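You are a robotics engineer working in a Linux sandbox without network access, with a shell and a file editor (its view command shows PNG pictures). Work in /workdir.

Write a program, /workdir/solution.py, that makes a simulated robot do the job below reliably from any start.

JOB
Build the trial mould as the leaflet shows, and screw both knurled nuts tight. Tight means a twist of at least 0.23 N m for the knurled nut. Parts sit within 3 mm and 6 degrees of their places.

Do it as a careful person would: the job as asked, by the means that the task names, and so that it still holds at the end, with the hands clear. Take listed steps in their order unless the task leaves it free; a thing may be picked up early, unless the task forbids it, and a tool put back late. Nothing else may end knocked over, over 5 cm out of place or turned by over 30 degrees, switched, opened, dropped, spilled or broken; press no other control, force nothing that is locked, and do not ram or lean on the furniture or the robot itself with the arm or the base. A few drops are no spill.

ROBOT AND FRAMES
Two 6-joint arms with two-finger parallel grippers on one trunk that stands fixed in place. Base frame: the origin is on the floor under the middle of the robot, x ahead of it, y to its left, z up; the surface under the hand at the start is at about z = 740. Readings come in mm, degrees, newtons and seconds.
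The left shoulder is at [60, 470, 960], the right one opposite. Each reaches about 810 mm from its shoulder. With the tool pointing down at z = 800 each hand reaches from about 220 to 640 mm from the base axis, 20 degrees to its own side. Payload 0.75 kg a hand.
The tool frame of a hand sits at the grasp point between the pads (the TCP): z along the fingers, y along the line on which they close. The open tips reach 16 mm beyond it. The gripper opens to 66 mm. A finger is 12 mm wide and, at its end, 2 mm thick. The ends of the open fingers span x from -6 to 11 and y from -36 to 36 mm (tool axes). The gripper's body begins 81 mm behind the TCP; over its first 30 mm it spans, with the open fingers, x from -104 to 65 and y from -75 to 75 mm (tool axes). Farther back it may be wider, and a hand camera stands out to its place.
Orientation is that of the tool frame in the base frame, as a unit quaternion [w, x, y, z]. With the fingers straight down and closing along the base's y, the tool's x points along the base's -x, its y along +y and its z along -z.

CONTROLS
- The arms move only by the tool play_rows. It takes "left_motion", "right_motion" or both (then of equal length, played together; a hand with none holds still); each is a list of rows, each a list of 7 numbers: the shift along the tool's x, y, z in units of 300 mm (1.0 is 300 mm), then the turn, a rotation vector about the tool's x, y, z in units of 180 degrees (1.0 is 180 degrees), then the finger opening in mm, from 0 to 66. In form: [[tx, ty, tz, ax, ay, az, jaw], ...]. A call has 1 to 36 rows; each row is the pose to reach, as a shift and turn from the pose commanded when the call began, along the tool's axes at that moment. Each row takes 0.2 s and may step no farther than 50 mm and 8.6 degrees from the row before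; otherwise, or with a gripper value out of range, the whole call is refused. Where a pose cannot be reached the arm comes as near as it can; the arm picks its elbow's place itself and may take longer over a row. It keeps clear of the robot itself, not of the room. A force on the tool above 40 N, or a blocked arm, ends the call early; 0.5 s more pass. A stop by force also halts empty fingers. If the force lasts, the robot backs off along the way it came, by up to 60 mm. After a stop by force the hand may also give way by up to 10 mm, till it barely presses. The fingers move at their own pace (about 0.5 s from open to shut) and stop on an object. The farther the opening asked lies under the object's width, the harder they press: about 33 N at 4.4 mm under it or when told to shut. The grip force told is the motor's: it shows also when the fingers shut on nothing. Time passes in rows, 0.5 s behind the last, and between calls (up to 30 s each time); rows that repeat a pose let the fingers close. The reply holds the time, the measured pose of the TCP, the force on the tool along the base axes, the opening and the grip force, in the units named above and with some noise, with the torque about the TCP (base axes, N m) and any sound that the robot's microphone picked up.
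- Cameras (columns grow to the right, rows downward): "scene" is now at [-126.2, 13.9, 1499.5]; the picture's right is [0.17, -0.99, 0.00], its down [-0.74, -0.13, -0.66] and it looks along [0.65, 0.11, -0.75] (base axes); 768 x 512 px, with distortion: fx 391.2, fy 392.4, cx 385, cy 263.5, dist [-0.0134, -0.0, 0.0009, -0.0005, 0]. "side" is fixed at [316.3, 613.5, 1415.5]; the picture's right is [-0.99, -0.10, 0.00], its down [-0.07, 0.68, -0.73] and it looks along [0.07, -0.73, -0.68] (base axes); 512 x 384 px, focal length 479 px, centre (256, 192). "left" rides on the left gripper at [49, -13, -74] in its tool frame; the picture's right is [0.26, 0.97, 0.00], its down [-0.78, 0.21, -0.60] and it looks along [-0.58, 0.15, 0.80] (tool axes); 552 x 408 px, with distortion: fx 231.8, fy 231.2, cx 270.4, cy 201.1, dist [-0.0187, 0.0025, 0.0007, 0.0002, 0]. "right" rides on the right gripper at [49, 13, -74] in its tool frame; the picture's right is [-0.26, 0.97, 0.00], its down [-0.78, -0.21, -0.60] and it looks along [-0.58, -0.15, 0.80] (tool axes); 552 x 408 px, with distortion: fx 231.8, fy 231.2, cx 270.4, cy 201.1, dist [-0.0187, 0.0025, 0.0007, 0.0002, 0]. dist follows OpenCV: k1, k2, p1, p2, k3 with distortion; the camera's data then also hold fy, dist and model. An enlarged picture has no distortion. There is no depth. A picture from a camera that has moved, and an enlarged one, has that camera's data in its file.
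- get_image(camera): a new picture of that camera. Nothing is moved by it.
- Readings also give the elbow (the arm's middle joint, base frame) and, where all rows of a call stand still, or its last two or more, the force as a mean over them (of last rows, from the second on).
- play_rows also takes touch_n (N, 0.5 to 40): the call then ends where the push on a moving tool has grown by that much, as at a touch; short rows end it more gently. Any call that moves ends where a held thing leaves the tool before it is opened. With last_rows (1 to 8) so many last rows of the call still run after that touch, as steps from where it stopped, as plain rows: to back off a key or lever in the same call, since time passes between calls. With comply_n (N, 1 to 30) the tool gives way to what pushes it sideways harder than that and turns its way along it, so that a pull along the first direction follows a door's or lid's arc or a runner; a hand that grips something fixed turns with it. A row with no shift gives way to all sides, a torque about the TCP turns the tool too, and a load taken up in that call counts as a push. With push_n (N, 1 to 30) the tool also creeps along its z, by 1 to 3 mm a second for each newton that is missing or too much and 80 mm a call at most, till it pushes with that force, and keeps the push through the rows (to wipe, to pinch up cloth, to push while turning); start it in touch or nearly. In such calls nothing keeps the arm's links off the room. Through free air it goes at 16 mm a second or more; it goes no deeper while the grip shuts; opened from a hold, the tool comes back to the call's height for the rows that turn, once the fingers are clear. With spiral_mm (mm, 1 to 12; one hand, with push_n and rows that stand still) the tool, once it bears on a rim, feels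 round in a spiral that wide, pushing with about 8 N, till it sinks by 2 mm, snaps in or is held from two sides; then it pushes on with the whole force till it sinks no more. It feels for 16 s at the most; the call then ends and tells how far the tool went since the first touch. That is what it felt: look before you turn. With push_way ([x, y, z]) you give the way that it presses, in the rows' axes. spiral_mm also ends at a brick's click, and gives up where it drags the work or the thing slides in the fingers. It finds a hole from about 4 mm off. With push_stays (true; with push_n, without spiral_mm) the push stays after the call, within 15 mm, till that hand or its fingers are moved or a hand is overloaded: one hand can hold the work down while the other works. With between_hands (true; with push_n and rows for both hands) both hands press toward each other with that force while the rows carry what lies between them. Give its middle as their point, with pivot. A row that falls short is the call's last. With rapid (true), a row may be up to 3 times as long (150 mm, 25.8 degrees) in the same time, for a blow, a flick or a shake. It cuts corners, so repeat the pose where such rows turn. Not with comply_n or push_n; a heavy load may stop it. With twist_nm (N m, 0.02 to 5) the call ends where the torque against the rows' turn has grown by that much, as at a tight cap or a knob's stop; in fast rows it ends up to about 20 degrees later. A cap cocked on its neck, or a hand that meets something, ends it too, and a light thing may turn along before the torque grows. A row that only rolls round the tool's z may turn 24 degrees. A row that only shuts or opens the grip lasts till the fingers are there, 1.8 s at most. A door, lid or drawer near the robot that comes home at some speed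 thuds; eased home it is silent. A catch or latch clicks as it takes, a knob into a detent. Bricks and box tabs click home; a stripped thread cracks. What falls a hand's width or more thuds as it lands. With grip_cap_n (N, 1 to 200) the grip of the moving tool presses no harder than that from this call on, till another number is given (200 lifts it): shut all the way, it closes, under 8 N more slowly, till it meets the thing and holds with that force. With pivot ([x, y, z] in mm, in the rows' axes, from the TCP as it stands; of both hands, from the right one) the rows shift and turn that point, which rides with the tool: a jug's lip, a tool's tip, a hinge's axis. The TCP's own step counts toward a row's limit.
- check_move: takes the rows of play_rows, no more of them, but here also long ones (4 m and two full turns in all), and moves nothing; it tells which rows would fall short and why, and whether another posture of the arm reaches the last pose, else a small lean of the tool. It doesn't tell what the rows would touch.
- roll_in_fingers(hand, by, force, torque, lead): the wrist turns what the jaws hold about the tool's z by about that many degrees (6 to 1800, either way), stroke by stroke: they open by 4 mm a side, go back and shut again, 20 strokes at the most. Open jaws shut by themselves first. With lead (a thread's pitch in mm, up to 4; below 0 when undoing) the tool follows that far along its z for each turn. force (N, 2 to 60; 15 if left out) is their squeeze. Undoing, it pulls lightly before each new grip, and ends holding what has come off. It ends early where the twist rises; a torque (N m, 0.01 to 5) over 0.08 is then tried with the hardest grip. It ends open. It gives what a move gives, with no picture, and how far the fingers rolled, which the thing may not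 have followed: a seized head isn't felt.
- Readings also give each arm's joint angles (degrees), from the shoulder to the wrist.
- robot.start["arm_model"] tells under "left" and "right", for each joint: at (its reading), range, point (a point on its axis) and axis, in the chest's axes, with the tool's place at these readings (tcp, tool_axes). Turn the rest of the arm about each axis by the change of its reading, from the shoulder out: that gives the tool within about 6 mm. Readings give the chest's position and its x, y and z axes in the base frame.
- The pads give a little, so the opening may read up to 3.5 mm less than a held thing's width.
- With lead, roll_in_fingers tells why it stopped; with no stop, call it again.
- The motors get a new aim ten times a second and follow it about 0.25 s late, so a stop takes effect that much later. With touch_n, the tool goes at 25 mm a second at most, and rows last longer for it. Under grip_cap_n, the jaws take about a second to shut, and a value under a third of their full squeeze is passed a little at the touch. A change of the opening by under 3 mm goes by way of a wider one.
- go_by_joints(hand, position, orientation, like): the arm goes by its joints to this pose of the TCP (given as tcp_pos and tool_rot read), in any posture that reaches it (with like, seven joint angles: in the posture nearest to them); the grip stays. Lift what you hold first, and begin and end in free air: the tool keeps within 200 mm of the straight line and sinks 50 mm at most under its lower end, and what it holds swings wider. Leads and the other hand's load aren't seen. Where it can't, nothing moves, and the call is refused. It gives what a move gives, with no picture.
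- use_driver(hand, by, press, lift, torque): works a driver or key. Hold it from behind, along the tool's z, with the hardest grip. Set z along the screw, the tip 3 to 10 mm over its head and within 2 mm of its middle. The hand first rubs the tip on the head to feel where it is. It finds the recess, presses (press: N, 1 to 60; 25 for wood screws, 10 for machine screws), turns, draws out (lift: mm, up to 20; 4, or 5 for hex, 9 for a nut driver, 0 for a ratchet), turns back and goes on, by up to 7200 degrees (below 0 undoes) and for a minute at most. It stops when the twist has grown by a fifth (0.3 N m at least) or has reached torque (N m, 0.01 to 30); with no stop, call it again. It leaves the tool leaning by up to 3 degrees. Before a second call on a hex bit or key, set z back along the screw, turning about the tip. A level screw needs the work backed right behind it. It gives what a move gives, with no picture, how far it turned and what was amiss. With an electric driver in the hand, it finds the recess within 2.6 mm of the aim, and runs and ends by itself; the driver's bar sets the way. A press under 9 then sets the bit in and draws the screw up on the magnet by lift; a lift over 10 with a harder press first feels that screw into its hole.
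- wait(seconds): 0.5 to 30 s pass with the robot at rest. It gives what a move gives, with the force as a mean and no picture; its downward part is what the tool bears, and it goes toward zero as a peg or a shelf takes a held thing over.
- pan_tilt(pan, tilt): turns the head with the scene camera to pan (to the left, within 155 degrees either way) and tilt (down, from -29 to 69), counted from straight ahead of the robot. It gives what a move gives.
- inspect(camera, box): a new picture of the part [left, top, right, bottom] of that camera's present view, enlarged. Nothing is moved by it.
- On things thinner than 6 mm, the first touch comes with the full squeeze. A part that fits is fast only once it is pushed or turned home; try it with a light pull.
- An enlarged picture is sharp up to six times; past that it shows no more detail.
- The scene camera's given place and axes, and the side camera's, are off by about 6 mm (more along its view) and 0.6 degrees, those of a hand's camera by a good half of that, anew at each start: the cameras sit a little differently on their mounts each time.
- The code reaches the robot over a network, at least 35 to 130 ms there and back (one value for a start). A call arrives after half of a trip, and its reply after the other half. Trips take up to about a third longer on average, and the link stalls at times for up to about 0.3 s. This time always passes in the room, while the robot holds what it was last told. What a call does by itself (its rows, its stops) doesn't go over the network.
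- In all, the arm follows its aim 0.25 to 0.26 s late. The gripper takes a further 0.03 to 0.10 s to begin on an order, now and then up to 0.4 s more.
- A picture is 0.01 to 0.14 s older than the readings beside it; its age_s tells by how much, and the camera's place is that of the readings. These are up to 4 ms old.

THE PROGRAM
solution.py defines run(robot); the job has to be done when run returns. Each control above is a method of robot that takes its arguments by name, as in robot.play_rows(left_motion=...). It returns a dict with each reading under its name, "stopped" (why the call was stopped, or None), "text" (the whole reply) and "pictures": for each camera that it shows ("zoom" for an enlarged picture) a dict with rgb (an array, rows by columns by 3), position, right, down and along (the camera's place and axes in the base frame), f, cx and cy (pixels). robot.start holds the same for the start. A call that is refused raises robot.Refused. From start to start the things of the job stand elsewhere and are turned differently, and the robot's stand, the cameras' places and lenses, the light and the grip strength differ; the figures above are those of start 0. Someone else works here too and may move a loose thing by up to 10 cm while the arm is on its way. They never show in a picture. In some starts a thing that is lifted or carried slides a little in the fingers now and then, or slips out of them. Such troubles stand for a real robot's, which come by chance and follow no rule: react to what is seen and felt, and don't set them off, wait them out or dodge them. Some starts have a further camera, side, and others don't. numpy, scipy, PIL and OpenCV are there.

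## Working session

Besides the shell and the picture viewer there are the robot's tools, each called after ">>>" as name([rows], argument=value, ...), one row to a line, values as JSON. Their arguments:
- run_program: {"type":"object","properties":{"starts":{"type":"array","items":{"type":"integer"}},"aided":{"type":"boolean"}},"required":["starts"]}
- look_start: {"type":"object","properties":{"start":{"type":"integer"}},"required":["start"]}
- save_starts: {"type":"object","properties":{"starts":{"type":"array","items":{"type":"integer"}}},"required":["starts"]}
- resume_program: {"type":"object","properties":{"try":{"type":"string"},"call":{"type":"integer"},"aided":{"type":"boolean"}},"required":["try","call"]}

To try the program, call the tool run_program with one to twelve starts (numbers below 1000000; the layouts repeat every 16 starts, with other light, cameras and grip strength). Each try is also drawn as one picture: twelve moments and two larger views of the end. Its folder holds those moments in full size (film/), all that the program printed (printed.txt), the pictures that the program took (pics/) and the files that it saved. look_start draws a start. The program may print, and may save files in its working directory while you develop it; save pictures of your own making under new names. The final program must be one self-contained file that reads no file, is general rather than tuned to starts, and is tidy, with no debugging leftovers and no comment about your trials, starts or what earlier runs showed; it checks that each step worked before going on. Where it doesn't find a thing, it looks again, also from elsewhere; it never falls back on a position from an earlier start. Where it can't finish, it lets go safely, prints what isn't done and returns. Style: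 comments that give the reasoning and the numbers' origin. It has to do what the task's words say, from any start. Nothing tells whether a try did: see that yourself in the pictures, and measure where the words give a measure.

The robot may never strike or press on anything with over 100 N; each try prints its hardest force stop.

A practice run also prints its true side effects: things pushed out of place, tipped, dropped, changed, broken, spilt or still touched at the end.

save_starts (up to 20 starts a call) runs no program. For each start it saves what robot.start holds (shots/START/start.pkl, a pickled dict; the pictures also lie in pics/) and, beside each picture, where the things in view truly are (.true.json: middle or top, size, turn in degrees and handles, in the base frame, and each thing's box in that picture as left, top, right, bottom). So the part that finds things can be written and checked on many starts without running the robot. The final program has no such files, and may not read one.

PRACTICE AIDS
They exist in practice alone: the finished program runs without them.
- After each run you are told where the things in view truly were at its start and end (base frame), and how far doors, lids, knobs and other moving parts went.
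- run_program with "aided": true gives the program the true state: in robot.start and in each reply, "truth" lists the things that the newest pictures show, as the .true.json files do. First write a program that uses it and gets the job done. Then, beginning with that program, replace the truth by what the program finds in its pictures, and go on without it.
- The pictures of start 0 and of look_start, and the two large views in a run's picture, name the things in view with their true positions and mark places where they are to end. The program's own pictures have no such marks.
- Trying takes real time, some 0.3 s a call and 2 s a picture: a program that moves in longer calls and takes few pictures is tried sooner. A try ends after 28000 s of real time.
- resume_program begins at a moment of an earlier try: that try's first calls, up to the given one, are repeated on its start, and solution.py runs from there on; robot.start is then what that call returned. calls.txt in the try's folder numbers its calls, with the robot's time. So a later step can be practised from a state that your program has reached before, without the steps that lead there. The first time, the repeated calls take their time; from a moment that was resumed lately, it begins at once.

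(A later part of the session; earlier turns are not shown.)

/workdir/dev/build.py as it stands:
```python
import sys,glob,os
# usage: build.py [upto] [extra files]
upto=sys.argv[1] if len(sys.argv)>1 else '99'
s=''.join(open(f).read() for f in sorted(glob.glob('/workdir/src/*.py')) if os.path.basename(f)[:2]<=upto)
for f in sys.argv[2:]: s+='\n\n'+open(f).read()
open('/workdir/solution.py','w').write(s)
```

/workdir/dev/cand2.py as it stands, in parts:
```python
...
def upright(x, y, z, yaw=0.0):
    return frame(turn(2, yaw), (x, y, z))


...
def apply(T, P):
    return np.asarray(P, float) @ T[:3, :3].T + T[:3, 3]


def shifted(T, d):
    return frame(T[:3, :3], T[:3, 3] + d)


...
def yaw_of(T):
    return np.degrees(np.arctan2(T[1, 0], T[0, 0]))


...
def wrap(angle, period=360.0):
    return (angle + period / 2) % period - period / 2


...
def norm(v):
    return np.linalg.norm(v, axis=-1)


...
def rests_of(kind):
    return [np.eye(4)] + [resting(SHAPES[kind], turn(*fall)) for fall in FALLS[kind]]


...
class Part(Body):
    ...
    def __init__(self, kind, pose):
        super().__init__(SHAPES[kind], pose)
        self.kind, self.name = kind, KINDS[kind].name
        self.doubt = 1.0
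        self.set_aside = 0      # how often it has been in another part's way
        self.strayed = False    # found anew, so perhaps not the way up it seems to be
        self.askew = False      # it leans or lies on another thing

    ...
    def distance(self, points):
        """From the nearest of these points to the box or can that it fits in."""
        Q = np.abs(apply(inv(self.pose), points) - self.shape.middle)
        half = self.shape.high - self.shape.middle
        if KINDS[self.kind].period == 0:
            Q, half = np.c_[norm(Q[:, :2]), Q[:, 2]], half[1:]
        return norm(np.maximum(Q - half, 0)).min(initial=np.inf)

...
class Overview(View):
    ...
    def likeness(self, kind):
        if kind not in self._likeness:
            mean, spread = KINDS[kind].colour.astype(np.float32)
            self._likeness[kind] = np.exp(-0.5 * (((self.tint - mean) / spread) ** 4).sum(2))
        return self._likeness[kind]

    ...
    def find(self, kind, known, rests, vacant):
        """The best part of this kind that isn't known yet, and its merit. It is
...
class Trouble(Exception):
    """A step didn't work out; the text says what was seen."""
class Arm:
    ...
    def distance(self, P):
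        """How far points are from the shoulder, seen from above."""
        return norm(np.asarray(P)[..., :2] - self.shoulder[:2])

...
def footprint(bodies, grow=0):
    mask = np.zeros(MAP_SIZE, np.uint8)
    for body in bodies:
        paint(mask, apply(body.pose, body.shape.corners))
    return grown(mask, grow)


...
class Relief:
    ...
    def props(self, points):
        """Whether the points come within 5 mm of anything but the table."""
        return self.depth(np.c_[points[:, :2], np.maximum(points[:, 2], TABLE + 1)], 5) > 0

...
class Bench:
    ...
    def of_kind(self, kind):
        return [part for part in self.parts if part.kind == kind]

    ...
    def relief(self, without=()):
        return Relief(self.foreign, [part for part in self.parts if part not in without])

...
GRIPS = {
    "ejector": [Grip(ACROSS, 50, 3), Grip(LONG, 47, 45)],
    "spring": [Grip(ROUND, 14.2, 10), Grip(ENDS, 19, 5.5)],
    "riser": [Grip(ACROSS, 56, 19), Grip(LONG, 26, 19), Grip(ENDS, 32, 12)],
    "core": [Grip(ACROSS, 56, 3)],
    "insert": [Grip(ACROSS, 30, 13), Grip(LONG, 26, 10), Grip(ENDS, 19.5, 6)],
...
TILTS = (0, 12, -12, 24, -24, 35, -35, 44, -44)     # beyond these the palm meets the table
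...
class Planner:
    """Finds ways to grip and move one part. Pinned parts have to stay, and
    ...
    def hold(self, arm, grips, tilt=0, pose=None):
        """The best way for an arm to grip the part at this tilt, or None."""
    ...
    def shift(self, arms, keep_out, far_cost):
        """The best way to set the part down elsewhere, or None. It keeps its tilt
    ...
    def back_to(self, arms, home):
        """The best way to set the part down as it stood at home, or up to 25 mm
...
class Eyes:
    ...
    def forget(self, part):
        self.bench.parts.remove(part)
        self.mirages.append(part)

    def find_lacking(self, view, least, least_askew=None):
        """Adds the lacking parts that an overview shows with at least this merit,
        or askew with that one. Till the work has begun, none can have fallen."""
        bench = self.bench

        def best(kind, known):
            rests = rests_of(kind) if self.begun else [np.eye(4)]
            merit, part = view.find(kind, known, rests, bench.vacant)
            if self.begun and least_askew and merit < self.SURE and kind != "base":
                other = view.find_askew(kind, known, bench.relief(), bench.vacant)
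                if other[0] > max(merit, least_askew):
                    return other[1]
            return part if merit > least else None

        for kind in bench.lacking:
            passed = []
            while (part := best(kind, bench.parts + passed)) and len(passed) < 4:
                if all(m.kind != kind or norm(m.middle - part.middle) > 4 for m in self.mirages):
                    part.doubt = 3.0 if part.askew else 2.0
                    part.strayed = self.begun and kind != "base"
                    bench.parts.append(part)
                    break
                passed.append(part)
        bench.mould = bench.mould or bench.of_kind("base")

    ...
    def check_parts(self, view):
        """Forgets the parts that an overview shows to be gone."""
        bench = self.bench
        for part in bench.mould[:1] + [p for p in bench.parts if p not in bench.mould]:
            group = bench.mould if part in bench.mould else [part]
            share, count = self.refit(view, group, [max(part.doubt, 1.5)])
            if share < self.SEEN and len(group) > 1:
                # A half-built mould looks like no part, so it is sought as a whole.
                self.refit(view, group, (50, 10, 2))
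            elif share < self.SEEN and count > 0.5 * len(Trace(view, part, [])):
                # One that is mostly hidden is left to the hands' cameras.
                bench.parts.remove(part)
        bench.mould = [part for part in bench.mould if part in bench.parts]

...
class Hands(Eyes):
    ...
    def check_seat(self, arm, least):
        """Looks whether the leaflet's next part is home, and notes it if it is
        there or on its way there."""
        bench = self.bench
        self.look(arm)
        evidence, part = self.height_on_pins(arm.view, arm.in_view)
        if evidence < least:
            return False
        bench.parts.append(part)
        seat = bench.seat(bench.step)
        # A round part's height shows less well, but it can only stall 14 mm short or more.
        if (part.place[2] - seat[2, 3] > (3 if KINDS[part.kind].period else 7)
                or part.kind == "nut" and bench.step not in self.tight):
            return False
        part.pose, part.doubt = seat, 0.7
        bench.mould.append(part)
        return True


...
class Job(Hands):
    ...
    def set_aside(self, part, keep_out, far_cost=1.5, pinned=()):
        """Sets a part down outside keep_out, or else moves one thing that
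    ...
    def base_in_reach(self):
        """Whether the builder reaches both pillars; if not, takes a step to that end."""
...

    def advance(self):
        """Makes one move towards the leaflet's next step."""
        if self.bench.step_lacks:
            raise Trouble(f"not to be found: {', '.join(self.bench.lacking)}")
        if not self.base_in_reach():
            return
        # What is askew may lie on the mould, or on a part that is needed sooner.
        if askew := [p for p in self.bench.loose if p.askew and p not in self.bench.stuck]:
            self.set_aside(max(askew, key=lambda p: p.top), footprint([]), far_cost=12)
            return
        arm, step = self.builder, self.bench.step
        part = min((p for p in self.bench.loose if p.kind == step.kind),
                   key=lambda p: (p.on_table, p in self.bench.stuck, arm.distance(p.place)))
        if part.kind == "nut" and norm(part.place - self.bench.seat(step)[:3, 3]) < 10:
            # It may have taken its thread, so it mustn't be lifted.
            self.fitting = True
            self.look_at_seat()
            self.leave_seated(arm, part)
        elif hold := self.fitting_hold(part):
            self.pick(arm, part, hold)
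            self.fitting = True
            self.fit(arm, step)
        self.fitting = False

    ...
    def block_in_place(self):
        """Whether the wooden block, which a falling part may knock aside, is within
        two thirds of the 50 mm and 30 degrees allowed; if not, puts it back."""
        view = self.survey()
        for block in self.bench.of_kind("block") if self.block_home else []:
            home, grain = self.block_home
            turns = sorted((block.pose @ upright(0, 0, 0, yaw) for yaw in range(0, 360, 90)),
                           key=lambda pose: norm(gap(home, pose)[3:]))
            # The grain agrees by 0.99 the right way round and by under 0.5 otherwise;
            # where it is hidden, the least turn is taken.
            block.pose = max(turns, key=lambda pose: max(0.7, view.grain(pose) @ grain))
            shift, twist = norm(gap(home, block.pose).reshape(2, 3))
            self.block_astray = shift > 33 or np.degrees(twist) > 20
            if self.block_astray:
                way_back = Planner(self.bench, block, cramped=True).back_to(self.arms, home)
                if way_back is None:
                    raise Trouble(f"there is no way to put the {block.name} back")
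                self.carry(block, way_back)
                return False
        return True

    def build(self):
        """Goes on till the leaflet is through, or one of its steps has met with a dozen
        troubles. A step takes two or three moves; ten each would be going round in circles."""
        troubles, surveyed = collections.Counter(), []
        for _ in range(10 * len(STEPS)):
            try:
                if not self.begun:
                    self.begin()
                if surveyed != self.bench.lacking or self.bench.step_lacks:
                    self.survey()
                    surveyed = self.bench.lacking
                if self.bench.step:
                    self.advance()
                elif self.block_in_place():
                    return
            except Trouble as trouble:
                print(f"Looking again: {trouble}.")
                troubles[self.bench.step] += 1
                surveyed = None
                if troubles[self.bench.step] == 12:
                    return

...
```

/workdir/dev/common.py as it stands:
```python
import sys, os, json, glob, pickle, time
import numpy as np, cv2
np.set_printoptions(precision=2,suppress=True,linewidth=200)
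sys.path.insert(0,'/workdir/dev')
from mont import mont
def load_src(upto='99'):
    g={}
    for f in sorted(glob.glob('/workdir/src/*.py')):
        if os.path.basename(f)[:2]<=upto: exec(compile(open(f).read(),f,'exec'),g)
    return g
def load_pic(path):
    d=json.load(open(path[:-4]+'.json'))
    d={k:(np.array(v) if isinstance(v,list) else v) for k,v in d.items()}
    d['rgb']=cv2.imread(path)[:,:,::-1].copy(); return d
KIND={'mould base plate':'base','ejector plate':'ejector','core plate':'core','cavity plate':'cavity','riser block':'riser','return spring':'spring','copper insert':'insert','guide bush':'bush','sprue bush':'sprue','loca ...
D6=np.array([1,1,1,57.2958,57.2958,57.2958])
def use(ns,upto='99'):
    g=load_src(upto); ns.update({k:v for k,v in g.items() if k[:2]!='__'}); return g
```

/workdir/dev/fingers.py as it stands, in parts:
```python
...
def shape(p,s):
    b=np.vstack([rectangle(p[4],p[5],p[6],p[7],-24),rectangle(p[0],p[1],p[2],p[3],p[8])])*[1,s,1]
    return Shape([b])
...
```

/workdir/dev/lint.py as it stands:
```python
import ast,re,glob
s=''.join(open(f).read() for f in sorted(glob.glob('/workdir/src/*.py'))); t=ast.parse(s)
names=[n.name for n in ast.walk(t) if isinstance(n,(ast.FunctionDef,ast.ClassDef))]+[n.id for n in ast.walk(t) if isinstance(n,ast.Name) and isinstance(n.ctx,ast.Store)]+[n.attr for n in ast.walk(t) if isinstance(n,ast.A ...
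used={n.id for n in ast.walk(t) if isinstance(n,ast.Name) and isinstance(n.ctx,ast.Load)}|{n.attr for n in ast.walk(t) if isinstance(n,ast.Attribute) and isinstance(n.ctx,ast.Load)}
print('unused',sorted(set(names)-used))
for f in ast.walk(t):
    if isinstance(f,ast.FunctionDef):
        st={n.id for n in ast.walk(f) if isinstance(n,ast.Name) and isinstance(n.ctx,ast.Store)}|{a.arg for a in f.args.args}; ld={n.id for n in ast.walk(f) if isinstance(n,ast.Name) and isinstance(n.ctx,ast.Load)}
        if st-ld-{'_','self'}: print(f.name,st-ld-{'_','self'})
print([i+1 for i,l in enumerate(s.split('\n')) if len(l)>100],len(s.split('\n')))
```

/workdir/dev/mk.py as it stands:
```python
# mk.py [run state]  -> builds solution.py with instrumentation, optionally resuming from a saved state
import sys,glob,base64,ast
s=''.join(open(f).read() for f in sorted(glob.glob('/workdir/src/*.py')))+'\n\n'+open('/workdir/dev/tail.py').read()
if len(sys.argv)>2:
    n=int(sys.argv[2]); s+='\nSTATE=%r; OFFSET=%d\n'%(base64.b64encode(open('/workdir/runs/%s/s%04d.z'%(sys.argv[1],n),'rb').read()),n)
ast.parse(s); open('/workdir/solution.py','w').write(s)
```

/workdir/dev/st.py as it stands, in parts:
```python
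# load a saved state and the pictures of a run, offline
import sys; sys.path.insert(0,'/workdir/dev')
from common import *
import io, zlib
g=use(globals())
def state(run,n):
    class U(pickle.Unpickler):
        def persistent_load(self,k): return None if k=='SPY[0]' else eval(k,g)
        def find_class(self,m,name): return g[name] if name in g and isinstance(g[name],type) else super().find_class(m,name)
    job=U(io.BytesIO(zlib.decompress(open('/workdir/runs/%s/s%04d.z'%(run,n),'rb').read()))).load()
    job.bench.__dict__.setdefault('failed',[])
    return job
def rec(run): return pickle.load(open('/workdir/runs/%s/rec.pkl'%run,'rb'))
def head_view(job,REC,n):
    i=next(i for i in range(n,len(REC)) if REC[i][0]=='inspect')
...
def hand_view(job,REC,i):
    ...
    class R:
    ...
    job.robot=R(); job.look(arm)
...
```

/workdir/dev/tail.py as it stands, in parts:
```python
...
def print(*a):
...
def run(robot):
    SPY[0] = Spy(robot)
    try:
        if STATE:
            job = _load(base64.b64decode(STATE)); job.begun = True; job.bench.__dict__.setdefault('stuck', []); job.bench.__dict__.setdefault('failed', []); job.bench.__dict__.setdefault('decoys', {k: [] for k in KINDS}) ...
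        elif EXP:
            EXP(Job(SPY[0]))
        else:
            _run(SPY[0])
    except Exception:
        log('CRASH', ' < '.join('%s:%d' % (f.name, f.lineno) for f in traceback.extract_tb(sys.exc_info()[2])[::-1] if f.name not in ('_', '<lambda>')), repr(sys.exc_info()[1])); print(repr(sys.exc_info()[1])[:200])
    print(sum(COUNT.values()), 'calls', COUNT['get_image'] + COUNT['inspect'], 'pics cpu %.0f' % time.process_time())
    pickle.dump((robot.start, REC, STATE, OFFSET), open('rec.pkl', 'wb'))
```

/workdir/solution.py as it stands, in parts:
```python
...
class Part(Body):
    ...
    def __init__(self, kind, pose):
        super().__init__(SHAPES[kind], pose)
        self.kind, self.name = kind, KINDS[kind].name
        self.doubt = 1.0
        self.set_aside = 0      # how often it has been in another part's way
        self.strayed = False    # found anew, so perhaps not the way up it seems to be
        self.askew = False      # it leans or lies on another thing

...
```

```bash
cd /workdir; python dev/build.py; cp solution.py dev/cand2.py; grep -n -v "follow\|jaw" runs/049_start134/log.txt | awk -F: '$1>0' | cut -c1-170 | sed -n '/PRINT Looking again: the left arm/,$p' | head -90
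```

```text
336: 294 PRINT Looking again: the left arm stopped in row 11 (left hand): the held thing left the tool; the commanded pose is now the measured one.
337: 294 SURVEY []
341: 300   find cavity 0.33 [418.8  52.8 740. ] 0
342: 300   find ring 0.15 [443.   74.7 740. ] 0
343: 300   find bush 0.18 [463.9  13.7 751.9] 90
345: 302   look l innov [ 0.  -0.1 -0.3  0.1  0.2 -0.1] grip   BA71/260 nu65/32 bu72/36 EJ54/31 CO75/233 IN81/143 IN74/116
346: 303   look l innov [ 0.  -0.1  0.1  0.  -0.   0. ] grip   BA73/262 nu64/32 bu72/36 EJ55/32 CO76/231 IN81/144 IN75/117
347: 303   on pins -242 [ 0.9  2.6 29.1  3.1 -0.5 -1. ]
349: 305   look l innov [-0.2 -0.1  0.1  0.1  0.  -0. ] grip   BA75/242 bl81/123 EJ60/29 RI83/36 RI58/32 CO69/314 IN84/132 IN74/101
350: 306   look l innov [ 0.1  0.1  0.2 -0.  -0.   0. ] grip   BA74/246 bl82/123 EJ59/30 RI82/35 RI64/32 CO69/315 IN85/133 IN75/103
351: 306   on pins -126 [-2.1  1.2 11.2  5.6 -2.6  0.5]
353: 308   look l innov [ 0.   0.1 -0.1 -0.  -0.1  0.1] grip   BA69/186 bl82/67 sp59/42 EJ57/30 CO81/235 IN84/133 IN69/113
354: 309   look l innov [-0.1 -0.   0.  -0.   0.  -0. ] grip   BA67/183 bl80/67 sp57/42 EJ57/30 CO81/234 IN83/133 IN69/111
355: 309   on pins -158 [-0.2 -2.4 -0.2  0.7 -0.2  0.2]
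356: 309   find cavity 0.33 [418.8  52.8 740. ] 0
357: 309   find askew cavity 0.70 [412.2  48.7 766.3] 14
358: 309   find ring 0.00 None None
359: 309   find askew ring 0.52 [510.8 273.  769.2] 48
360: 309   find bush 0.50 [352.8  70.5 740. ] 0
361: 309   find askew bush 0.40 [335.1  68.3 780.5] 5
362: 309   surveyed [] ['cavity lean 13/13 off 3', 'ring lean 48/0 off 213', 'bush lean 0/13 off 6']
363: 309 CARRY cavity to [390. 290.] lean 13>0
364: 309 PICK left cavity tilt 6 at [412.6  47.2 775.9]
366: 311   look l innov [-0.2 -0.2 -0.3  0.  -0.   0.1] grip   BA73/86 bl88/163 nu81/57 nu75/51 bu85/52 sp64/104 RI92/27 ca84/308 ri79/32
367: 311   attitude cavity False 13>13
373: 317   look l innov [ 0.1  0.   0.2 -0.   0.2 -0.1] grip [-0.  -0.  -0.6  0.1 -0.3  0.1] held 0.86/349 BA71/98 EJ83/62 RI89/43 CO88/83 IN83/63 ri52/20
379: 322 SURVEY ['cavity']
381: 325   find cavity 0.91 [391.6 288.9 740. ] 0
382: 325   surveyed [] ['cavity lean 0/0 off 4']
383: 325 CARRY ring to [450.  365.2] lean 35>89
384: 325 PICK left ring tilt 25 at [507.4 272.  776.5]
386: 327   look l innov [-0.2 -0.3 -0.   0.  -0.1 -0. ] grip   BA72/239 EJ56/88 RI84/53 RI83/80 CO74/135 IN68/55 ri34/143
387: 327   attitude ring True 36>46
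388: 327 PRINT Looking again: the locating ring lies another way than it seemed to.
389: 327 SURVEY []
391: 330   surveyed [] []
392: 330 CARRY ring to [439.1 354.9] lean 48>89
393: 330 PICK left ring tilt 13 at [510.4 282.  781.2]
395: 332   look l innov [-0.1 -0.2 -0.2  0.   0.1  0. ] grip   BA63/251 EJ67/40 RI81/25 RI87/61 CO84/122 IN64/88 ri33/142 ca92/27
396: 332   attitude ring True 47>56
397: 332 PRINT Looking again: the locating ring lies another way than it seemed to.
398: 332 SURVEY []
400: 335   surveyed [] []
401: 335 CARRY ring to [442.6 364.5] lean 48>89
402: 335 PICK left ring tilt 13 at [510.1 283.6 781.4]
404: 337   look l innov [-0.1  0.6 -0.  -0.  -0.   0. ] grip   BA65/230 EJ59/45 RI82/74 CO74/158 IN59/101 ri33/145 ca88/37
405: 337   attitude ring True 46>55
406: 337 PRINT Looking again: the locating ring lies another way than it seemed to.
407: 337 SURVEY []
409: 340   surveyed [] []
410: 340 CARRY ring to [428.2 365.1] lean 48>89
411: 340 PICK left ring tilt 16 at [509.9 278.8 782.1]
413: 342   look l innov [-0.5 -0.1 -0.2  0.1  0.  -0. ] grip   BA64/190 EJ60/51 SP71/15 RI85/76 CO74/167 IN66/30 IN57/96 ri29/142 ca79/48
414: 342   attitude ring True 49>57
415: 342 PRINT Looking again: the locating ring lies another way than it seemed to.
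416: 342 SURVEY []
418: 345   surveyed [] []
419: 345 CARRY ring to [452.6 364.5] lean 48>89
420: 345 PICK left ring tilt 12 at [509.7 276.1 782.1]
422: 347   look l innov [ 0.1 -0.  -0.2  0.   0.1  0. ] grip   BA65/236 EJ63/30 RI92/15 RI80/74 CO74/131 IN60/82 ri32/144 ca91/39
423: 347   attitude ring True 45>54
424: 347 PRINT Looking again: the locating ring lies another way than it seemed to.
425: 347 SURVEY []
427: 350   surveyed [] []
428: 350 CARRY ring to [450.  385.2] lean 48>89
429: 350 PICK left ring tilt 14 at [511.2 285.  780.2]
431: 352   look l innov [ 0.3 -0.   0.  -0.  -0.  -0. ] grip   BA63/254 bl91/19 EJ65/38 RI85/22 RI84/45 CO85/113 IN67/83 ri38/137 ca93/39
432: 352   attitude ring True 45>55
433: 352 PRINT Looking again: the locating ring lies another way than it seemed to.
434: 352 SURVEY []
436: 355   surveyed [] []
437: 355 CARRY ring to [440.9 364.9] lean 48>89
438: 355 PICK left ring tilt 12 at [508.5 289.7 782.7]
440: 357   look l innov [-0.1  0.1  0.3 -0.1  0.   0. ] grip   BA62/239 EJ63/47 RI87/61 CO82/159 IN62/104 ri32/146 ca92/33
441: 357   attitude ring True 45>54
442: 357 PRINT Looking again: the locating ring lies another way than it seemed to.
443: 357 SURVEY []
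445: 360   surveyed [] []
446: 360 CARRY ring to [441.8 355.1] lean 48>89
447: 360 PICK left ring tilt 2 at [512.5 285.1 780.1]
449: 362   look l innov [ 0.  -0.1  0.2 -0.  -0.1  0. ] grip   BA67/208 bl88/32 EJ58/44 RI83/57 CO73/179 IN62/109 ri28/144 ca88/106
450: 362   attitude ring True 48>61
451: 362 PRINT Looking again: the locating ring lies another way than it seemed to.
452: 362 SURVEY []
454: 365   surveyed [] []
455: 365 CARRY ring to [450.  385.2] lean 62>89
456: 365 PICK left ring tilt 0 at [515.4 292.6 785. ]
458: 367   look l innov [ 0.1  0.   0.1  0.   0.  -0. ] grip   BA66/220 bl88/10 EJ59/52 RI86/57 CO73/178 IN64/15 IN63/117 ri62/131 ca87/83
459: 367   attitude ring False 63>63
464: 371 PRINT Looking again: the fingers shut to 38 mm on the locating ring.
```

View /workdir/runs/049_start134/film.png

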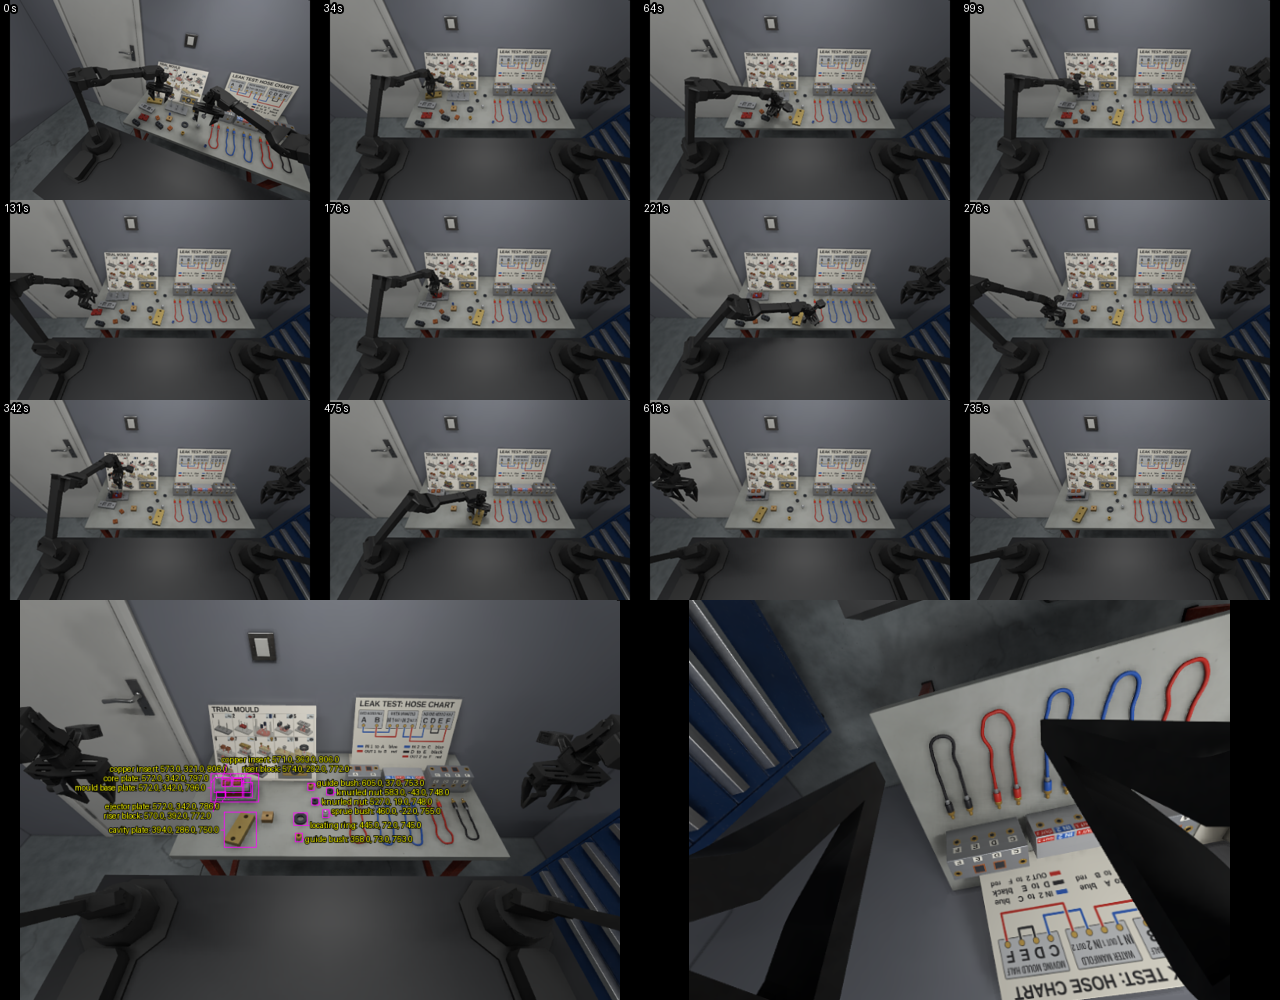

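```bash
cd /workdir; grep -n "KNOCK\|block" runs/049_start133/log.txt | cut -c1-150 | head; ls runs/049_start133/s*.z | tail -3; cat > /tmp/t.py <<'E'
import sys; sys.path.insert(0,'/workdir/dev')
from st import *
n=int(sorted(glob.glob('runs/049_start133/s*.z'))[-1][-6:-2])
job=state('049_start133',n); b=job.bench; blk=b.of_kind('block')[0]; home=job.block_home[0]
print(home[:3,3],yaw_of(home),blk.place,yaw_of(blk.pose),[a.distance(blk.place) for a in job.arms],[a.distance(home[:3,3]) for a in job.arms])
pl=Planner(b,blk,cramped=True)
for arm in job.arms:
  for k,grip in enumerate(GRIPS['block']):
    print(arm.hand,k,[ (t,'%.1f'%h.cost) for t in TILTS for h in [pl.hold(arm,[grip],t)] if h], '| home', [ (t,'%.1f'%h.cost) for t in TILTS for h in [pl.hold(arm,[grip],t,home)] if h])
E
python /tmp/t.py
```

```text
669: 575 KNOCK [ 19.8 -32.6   0.    0.    0.  -85. ]
670: 575 CARRY block to [ 533.9 -135.4] lean 0>0
671: 575 PICK right block tilt 12 at [ 514.  -102.9  764.9]
876: 874 PRINT Looking again: there is no way to put the wooden block back.
881: 878 PRINT Looking again: there is no way to put the wooden block back.
886: 882 PRINT Looking again: there is no way to put the wooden block back.
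891: 886 PRINT Looking again: there is no way to put the wooden block back.
896: 890 PRINT Looking again: there is no way to put the wooden block back.
901: 894 PRINT Looking again: there is no way to put the wooden block back.
906: 898 PRINT Looking again: there is no way to put the wooden block back.
runs/049_start133/s0912.z
runs/049_start133/s0914.z
runs/049_start133/s0916.z
[ 514.66 -102.92  740.  ] 90.12895482025313 [ 535.38 -132.98  740.  ] 4.368208500495547 [np.float64(767.9879004955367), np.float64(582.609828661527)] [np.float64(731.5583733041776), np.float64(584.2211829755221)]
left 0 [] | home []
left 1 [] | home []
left 2 [] | home []
left 3 [] | home []
right 0 [(-35, '1.7'), (-44, '2.4')] | home [(-12, '0.9')]
right 1 [(35, '2.7'), (44, '3.1')] | home []
right 2 [] | home [(-12, '0.6'), (-24, '0.8'), (-35, '1.4'), (-44, '2.1')]
right 3 [] | home [(12, '0.8'), (24, '1.1'), (35, '1.5'), (44, '1.9')]
```

```bash
cd /workdir; cat > /tmp/e.py <<'E'
import sys; sys.path.insert(0,'dev'); from ed import *
sub(J,'''        """Whether the wooden block, which a falling part may knock aside, is within
        two thirds of the 50 mm and 30 degrees allowed; if not, puts it back."""''','''        """Whether the wooden block, which a falling part may knock aside, is safely
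        within the 50 mm and 30 degrees allowed; if not, takes a step to that end."""''')
sub(J,'''            self.block_astray = shift > 33 or np.degrees(twist) > 20
            if self.block_astray:
                way_back = Planner(self.bench, block, cramped=True).back_to(self.arms, home)
                if way_back is None:
                    raise Trouble(f"there is no way to put the {block.name} back")
                self.carry(block, way_back)
                return False
''','''            self.block_astray = shift > 44 or np.degrees(twist) > 25
            if not self.block_astray:
                break
            if way_back := Planner(self.bench, block, cramped=True).back_to(self.arms, home):
                self.carry(block, way_back)
                return False
            # No one grip suits both places, so it needs a fresh one on the way.
            self.set_aside(block, footprint([block], 10), far_cost=12)
            raise Trouble(f"the {block.name} can't be put back in one move")
''')
E
python /tmp/e.py; cat > /tmp/t.py <<'E'
import sys; sys.path.insert(0,'/workdir/dev')
from st import *
rng=np.random.default_rng(0)
for run in ['049_start133','049_start202','049_start128']:
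  n=int(sorted(glob.glob('runs/%s/s*.z'%run))[-1][-6:-2])
  for k in range(7):
    job=state(run,n); b=job.bench; blk=b.of_kind('block')[0]; home=job.block_home[0]
    if k or run[-3:]!='133':
        while True:
            blk.pose=shifted(home,(*rng.uniform(-50,50,2),0))@upright(0,0,0,rng.choice([-1,1])*rng.uniform(25,130))
            if not b.relief([blk]).props(apply(blk.pose,blk.shape.points)): break
    log=[]; t=time.time()
    def carry(part,shift): part.pose=shift.pose; log.append('%s %s %d'%(shift.arm.hand[0],(shift.pose-home)[:2,3].round(),wrap(yaw_of(shift.pose)-yaw_of(home))))
    job.carry=carry; log.append('%s %d'%((blk.pose-home)[:2,3].round(),wrap(yaw_of(blk.pose)-yaw_of(home))))
    for _ in range(5):
        w=Planner(b,blk,cramped=True).back_to(job.arms,home)
        if w: carry(blk,w); log.append('OK'); break
        try: job.set_aside(blk,footprint([blk],10),far_cost=12)
        except Trouble as e: log.append(str(e)); break
    print(run[-3:],' > '.join(log),'%.0fs'%(time.time()-t))
E
python /tmp/t.py
```

```text
133 [ 21. -30.] -85 > r [-75.   3.] -75 > r [0. 0.] 0 > OK 2s
133 [ 14. -23.] -26 > r [0. 0.] 0 > OK 1s
133 [31. 41.] -88 > r [ 0. 16.] 0 > OK 1s
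133 [23.  4.] 110 > r [-65. -37.] 104 > r [0. 0.] 0 > OK 1s
133 [-50.  36.] 28 > r [0. 0.] 0 > OK 1s
133 [ 23. -32.] -81 > r [-75. -37.] -135 > r [0. 0.] 0 > OK 1s
133 [-20.  -8.] 27 > r [0. 0.] 0 > OK 1s
202 [-38.  17.] 89 > r [0. 0.] 0 > OK 2s
202 [-12.  50.] 127 > r [0. 0.] 0 > OK 1s
202 [19. 15.] 65 > r [0. 0.] 0 > OK 1s
202 [-36.  22.] 80 > r [0. 0.] 0 > OK 1s
202 [-19.  -1.] 123 > r [0. 0.] 0 > OK 1s
202 [-14.   7.] 58 > r [0. 0.] 0 > OK 1s
202 [  9. -16.] 118 > r [0. 0.] 0 > OK 1s
128 [-27.  12.] -33 > r [0. 0.] 0 > OK 1s
128 [33. 29.] -117 > l [0. 0.] 0 > OK 1s
128 [-44. -16.] -40 > r [0. 0.] 0 > OK 1s
128 [-5. 30.] 30 > r [0. 0.] 0 > OK 1s
128 [-10. -30.] -34 > r [0. 0.] 0 > OK 1s
128 [13. 43.] -125 > r [-16.   0.] 0 > OK 1s
128 [50. 45.] -104 > l [0. 0.] 0 > OK 1s
```

```bash
cd /workdir; cat > /tmp/e.py <<'E'
import sys; sys.path.insert(0,'dev'); from ed import *
sub(F,'''        self.set_aside = 0      # how often it has been in another part's way
''','''        self.found_at = None    # its middle, as an overview showed it
        self.set_aside = 0      # how often it has been in another part's way
        self.attempts = 0       # to lift it while it is askew
''')
sub(Y,'''                if all(m.kind != kind or norm(m.middle - part.middle) > 4 for m in self.mirages):
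                    part.doubt = 3.0 if part.askew else 2.0
''','''                if all(m.kind != kind or norm(m.found_at - part.middle) > 4 for m in self.mirages):
                    part.doubt, part.found_at = 3.0 if part.askew else 2.0, part.middle
''')
sub(Y,'''        part.pose, part.doubt = seat, 0.7
''' if False else '''        """Forgets the parts that an overview shows to be gone."""''','''        """Forgets the parts that an overview shows to be gone, or to be elsewhere."""''')
sub(Y,'''                bench.parts.remove(part)
        bench.mould = [''','''                bench.parts.remove(part)
            elif part.askew and part.kind not in bench.lacking and view.find(
                    part.kind, bench.parts, rests_of(part.kind), bench.vacant)[0] > self.SURE:
                # With one too many of its kind in plain sight, it was a mistake.
                self.forget(part)
        bench.mould = [''')
sub(J,'''        if self.bench.step_lacks:
            raise Trouble(f"not to be found: {', '.join(self.bench.lacking)}")
        if not self.base_in_reach():
            return
        # What is askew may lie on the mould, or on a part that is needed sooner.
        if askew := [p for p in self.bench.loose if p.askew and p not in self.bench.stuck]:
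            self.set_aside(max(askew, key=lambda p: p.top), footprint([]), far_cost=12)
            return
''','''        # What is askew may lie on the mould, or hide a part that is needed sooner.
        askew = [p for p in self.bench.loose if p.askew and p not in self.bench.stuck]
        if self.bench.step_lacks and not (askew and self.bench.mould):
            raise Trouble(f"not to be found: {', '.join(self.bench.lacking)}")
        if not self.base_in_reach():
            return
        if askew:
            self.lay_flat(min(askew, key=lambda p: (p.attempts, -p.top)))
            return
''')
sub(J,'''    def advance(self):''','''    def lay_flat(self, part):
        """Takes a step towards that. What can't be had in four may be only a likeness."""
        part.attempts += 1
        if part.attempts > 4:
            self.forget(part)
        else:
            self.set_aside(part, footprint([]), far_cost=12)

    def advance(self):''')
sub(J,'''has met with a dozen
        troubles.''','''has met with twenty
        troubles.''')
sub(J,"troubles[self.bench.step] == 12","troubles[self.bench.step] == 20")
sub(T,"p.__dict__.setdefault('set_aside', 0))","p.__dict__.setdefault('set_aside', 0), p.__dict__.setdefault('attempts', 0), p.__dict__.setdefault('found_at', p.middle))")
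sub(T,"job.bench.foreign[:105] = 130;","job.bench.foreign[:105] = 130; [p.__dict__.setdefault('found_at', p.middle) for p in job.mirages];")
E
python /tmp/e.py; grep -n "Part(" src/*.py; grep -n "forget(" src/*.py
```

```text
src/35_find.py:10:class Part(Body):
src/35_find.py:101:    parts = [Part(kind, upright(spot[0], spot[1], TABLE, yaw) @ rest) for yaw in yaws]
src/35_find.py:122:    parts = [Part(kind, frame(R, spot - R @ shape.middle)) for R in ways
src/65_eyes.py:127:            part = Part(step.kind, raised(seat, height))
src/65_eyes.py:38:    def forget(self, part):
src/65_eyes.py:113:                self.forget(part)
src/70_hands.py:55:                self.forget(part)
src/70_hands.py:74:            self.forget(part)
src/80_job.py:38:                    self.forget(part)
src/80_job.py:106:            self.forget(part)
```

```bash
cd /workdir; cat > /tmp/e.py <<'E'
import sys; sys.path.insert(0,'dev'); from ed import *
sub(F,'''        self.found_at = None    # its middle, as an overview showed it
''','')
sub(F,'''        self.doubt = 1.0
        self.set_aside''','''        self.doubt, self.found_at = 1.0, self.middle
        self.set_aside''')
E
python /tmp/e.py; python dev/lint.py; ls runs/049_start134/s02[89]*.z; python dev/mk.py 049_start134 294; echo "STOP_AT=10" >> solution.py
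```

```text
unused ['_', '__len__', 'run']
[] 2583
runs/049_start134/s0283.z
runs/049_start134/s0294.z
```

>>> resume_program(try="049_start134", call=294, aided=true)

```text
start 134: the program ran to its end; ended at 665 s after 87 calls; force stops 0; side effects: none; picture: runs/050_start134/film.png
truly, at the start (base frame, mm): mould base plate middle [571.0, 174.0, 796.0], turned 90.0 degrees; ejector plate middle [388.0, 382.0, 770.0], turned -90.0 degrees; core plate middle [481.0, 402.0, 749.0], turned -99.0 degrees; cavity plate middle [585.0, 377.0, 750.0], turned -79.0 degrees; riser block middle [360.0, 241.0, 756.0], turned -23.0 degrees; return spring middle [494.0, 208.0, 750.0], turned 53.0 degrees; copper insert middle [421.0, 280.0, 750.0], turned -45.0 degrees; guide bush middle [605.0, 37.0, 753.0], turned 39.0 degrees; riser block middle [315.0, 406.0, 756.0], turned -14.0 degrees; return spring middle [333.0, -93.0, 750.0], turned 65.0 degrees; copper insert middle [369.0, 161.0, 750.0], turned 67.0 degrees; guide bush middle [361.0, 66.0, 753.0], turned 49.0 degrees; sprue bush middle [460.0, -22.0, 755.0], turned 116.0 degrees; locating ring middle [445.0, 72.0, 745.0], turned -43.0 degrees; knurled nut middle [583.0, -43.0, 748.0], turned 21.0 degrees; knurled nut middle [527.0, 19.0, 748.0], turned 106.0 degrees
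truly, at the end (base frame, mm): mould base plate middle [572.0, 342.0, 796.0], turned 92.0 degrees; ejector plate middle [572.0, 342.0, 786.0], turned 92.0 degrees; core plate middle [572.0, 342.0, 797.0], turned -88.0 degrees; cavity plate middle [572.0, 342.0, 816.0], turned -88.0 degrees; riser block middle [574.0, 292.0, 772.0], turned -89.0 degrees; return spring middle [556.0, 342.0, 778.0], turned -16.0 degrees; copper insert middle [573.0, 321.0, 806.0], turned -88.0 degrees; guide bush middle [605.0, 37.0, 753.0], turned 39.0 degrees; riser block middle [570.0, 392.0, 772.0], turned -88.0 degrees; return spring middle [588.0, 343.0, 778.0], turned -23.0 degrees; copper insert middle [572.0, 363.0, 806.0], turned 92.0 degrees; guide bush middle [570.0, 392.0, 823.0], turned 9.0 degrees; sprue bush middle [460.0, -23.0, 755.0], turned 118.0 degrees; locating ring middle [445.0, 72.0, 745.0], turned -43.0 degrees; knurled nut middle [583.0, -43.0, 748.0], turned 21.0 degrees; knurled nut middle [527.0, 19.0, 748.0], turned 106.0 degrees
KeyError('stop')
87 calls 22 pics cpu 55
```

```bash
cd /workdir; grep -v "follow\|jaw\|  look" runs/050_start134/log.txt | cut -c1-140 | head -32; grep -n "isn't seen" -B14 runs/049_start128/log.txt | grep -v "follow\|jaw" | cut -c1-200
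```

```text
 294 SURVEY []
 300   find cavity 0.33 [418.8  52.8 740. ] 0
 300   find ring 0.14 [443.1  74.6 740. ] 0
 300   find bush 0.19 [438.8 -14.6 747.7] 76
 303   on pins -247 [ 1.   1.9 28.6  3.3 -0.5 -1. ]
 306   on pins -131 [-2.1  1.1 10.8  5.7 -2.8  0.6]
 309   on pins -162 [-0.2 -2.6  0.4  1.  -0.1  0.2]
 309   find cavity 0.33 [418.8  52.8 740. ] 0
 309   find askew cavity 0.70 [412.2  48.7 766.3] 14
 309   find ring 0.00 None None
 309   find askew ring 0.52 [510.9 272.7 769. ] 48
 309   find bush 0.53 [353.   70.4 740. ] 0
 309   find askew bush 0.40 [334.9  69.4 781.3] 9
 309   surveyed [] ['cavity lean 13/13 off 3', 'ring lean 48/0 off 213', 'bush lean 0/13 off 6']
 309 CARRY cavity to [390. 290.] lean 13>0
 309 PICK left cavity tilt 6 at [412.5  47.2 775.9]
 311   attitude cavity False 13>13
 322 SURVEY ['cavity']
 325   find ring 0.88 [443.1  74.5 740. ] 0
 325   find cavity 0.91 [393.6 287.  740. ] 0
 325   find ring 0.88 [443.1  74.5 740. ] 0
 325   surveyed [] ['cavity lean 0/0 off 4', 'ring lean 0/0 off 3']
 325 PICK left cavity tilt 0 at [396.  286.4 759.5]
 327   attitude cavity False 0>0
 331 FIT left cavity
 349   STIR 5 at 76.4 moved [-0.3 -0.7 -0.1 -0.3  0.2 -0.2]
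 350   PECK off [ 1.3 -0.2  0.1  0.1 -0.  -0.2]
 353   PECK off [ 0.9  0.1  0.1 -0.1 -0.1 -0. ]
 354   STIR 5 at 76.0 moved [ 0.   0.7 -6.3 -0.1  0.1 -0.7]
 355   sunk cavity from [ 0.6 -0.3 49.6] short 0.0 [ 0.6  0.5  0.1 -0.2  0.1 -0.4]
 359   on pins 309 [ 0.4  0.5  0.1  0.   0.3 -0.3]
 359 PICK left bush tilt 0 at [357.1  73.9 774. ]
449- 396   STIR 5 at 76.5 moved [ 3.3  1.3  0.4  0.1 -0.1 -0.3]
451- 397   PECK off [ 1.1  1.3  1.6  0.1 -0.3  0.2]
454- 399   PECK off [ 0.1 -0.3 -3.  -0.  -0.2 -0. ]
456- 400   sunk cavity from [-0.3  0.3 49.9] short 0.0 [ 1.2  0.4  1.2  0.  -0.3  0.4]
460- 404   look r innov [ 0.2 -0.2  0.1 -0.   0.   0. ] grip   BA52/269 bl86/36 nu58/72 nu61/26 EJ5/37 CO29/256 IN4/133 IN13/174
461- 404   on pins 216 [-0.7 -1.4  4.5 -1.9  0.9 -0.4]
462: 404 PRINT Looking again: the cavity plate isn't seen on its seat.
```

```bash
cd /workdir; python dev/build.py; cp solution.py dev/cand2.py; wc -l solution.py; tail -12 solution.py
```

```text
2582 solution.py
        print(f"Not fitted: {', '.join(left)}." if left else "The mould is built, its nuts tight.")
        if self.block_astray:
            print("The wooden block is not back in its place.")


def run(robot):
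    job = Job(robot)
    try:
        job.build()
    except Exception as error:      # whatever it was, the hands still have to let go safely
        print(f"Stopped by {error!r}.")
    job.finish()
```

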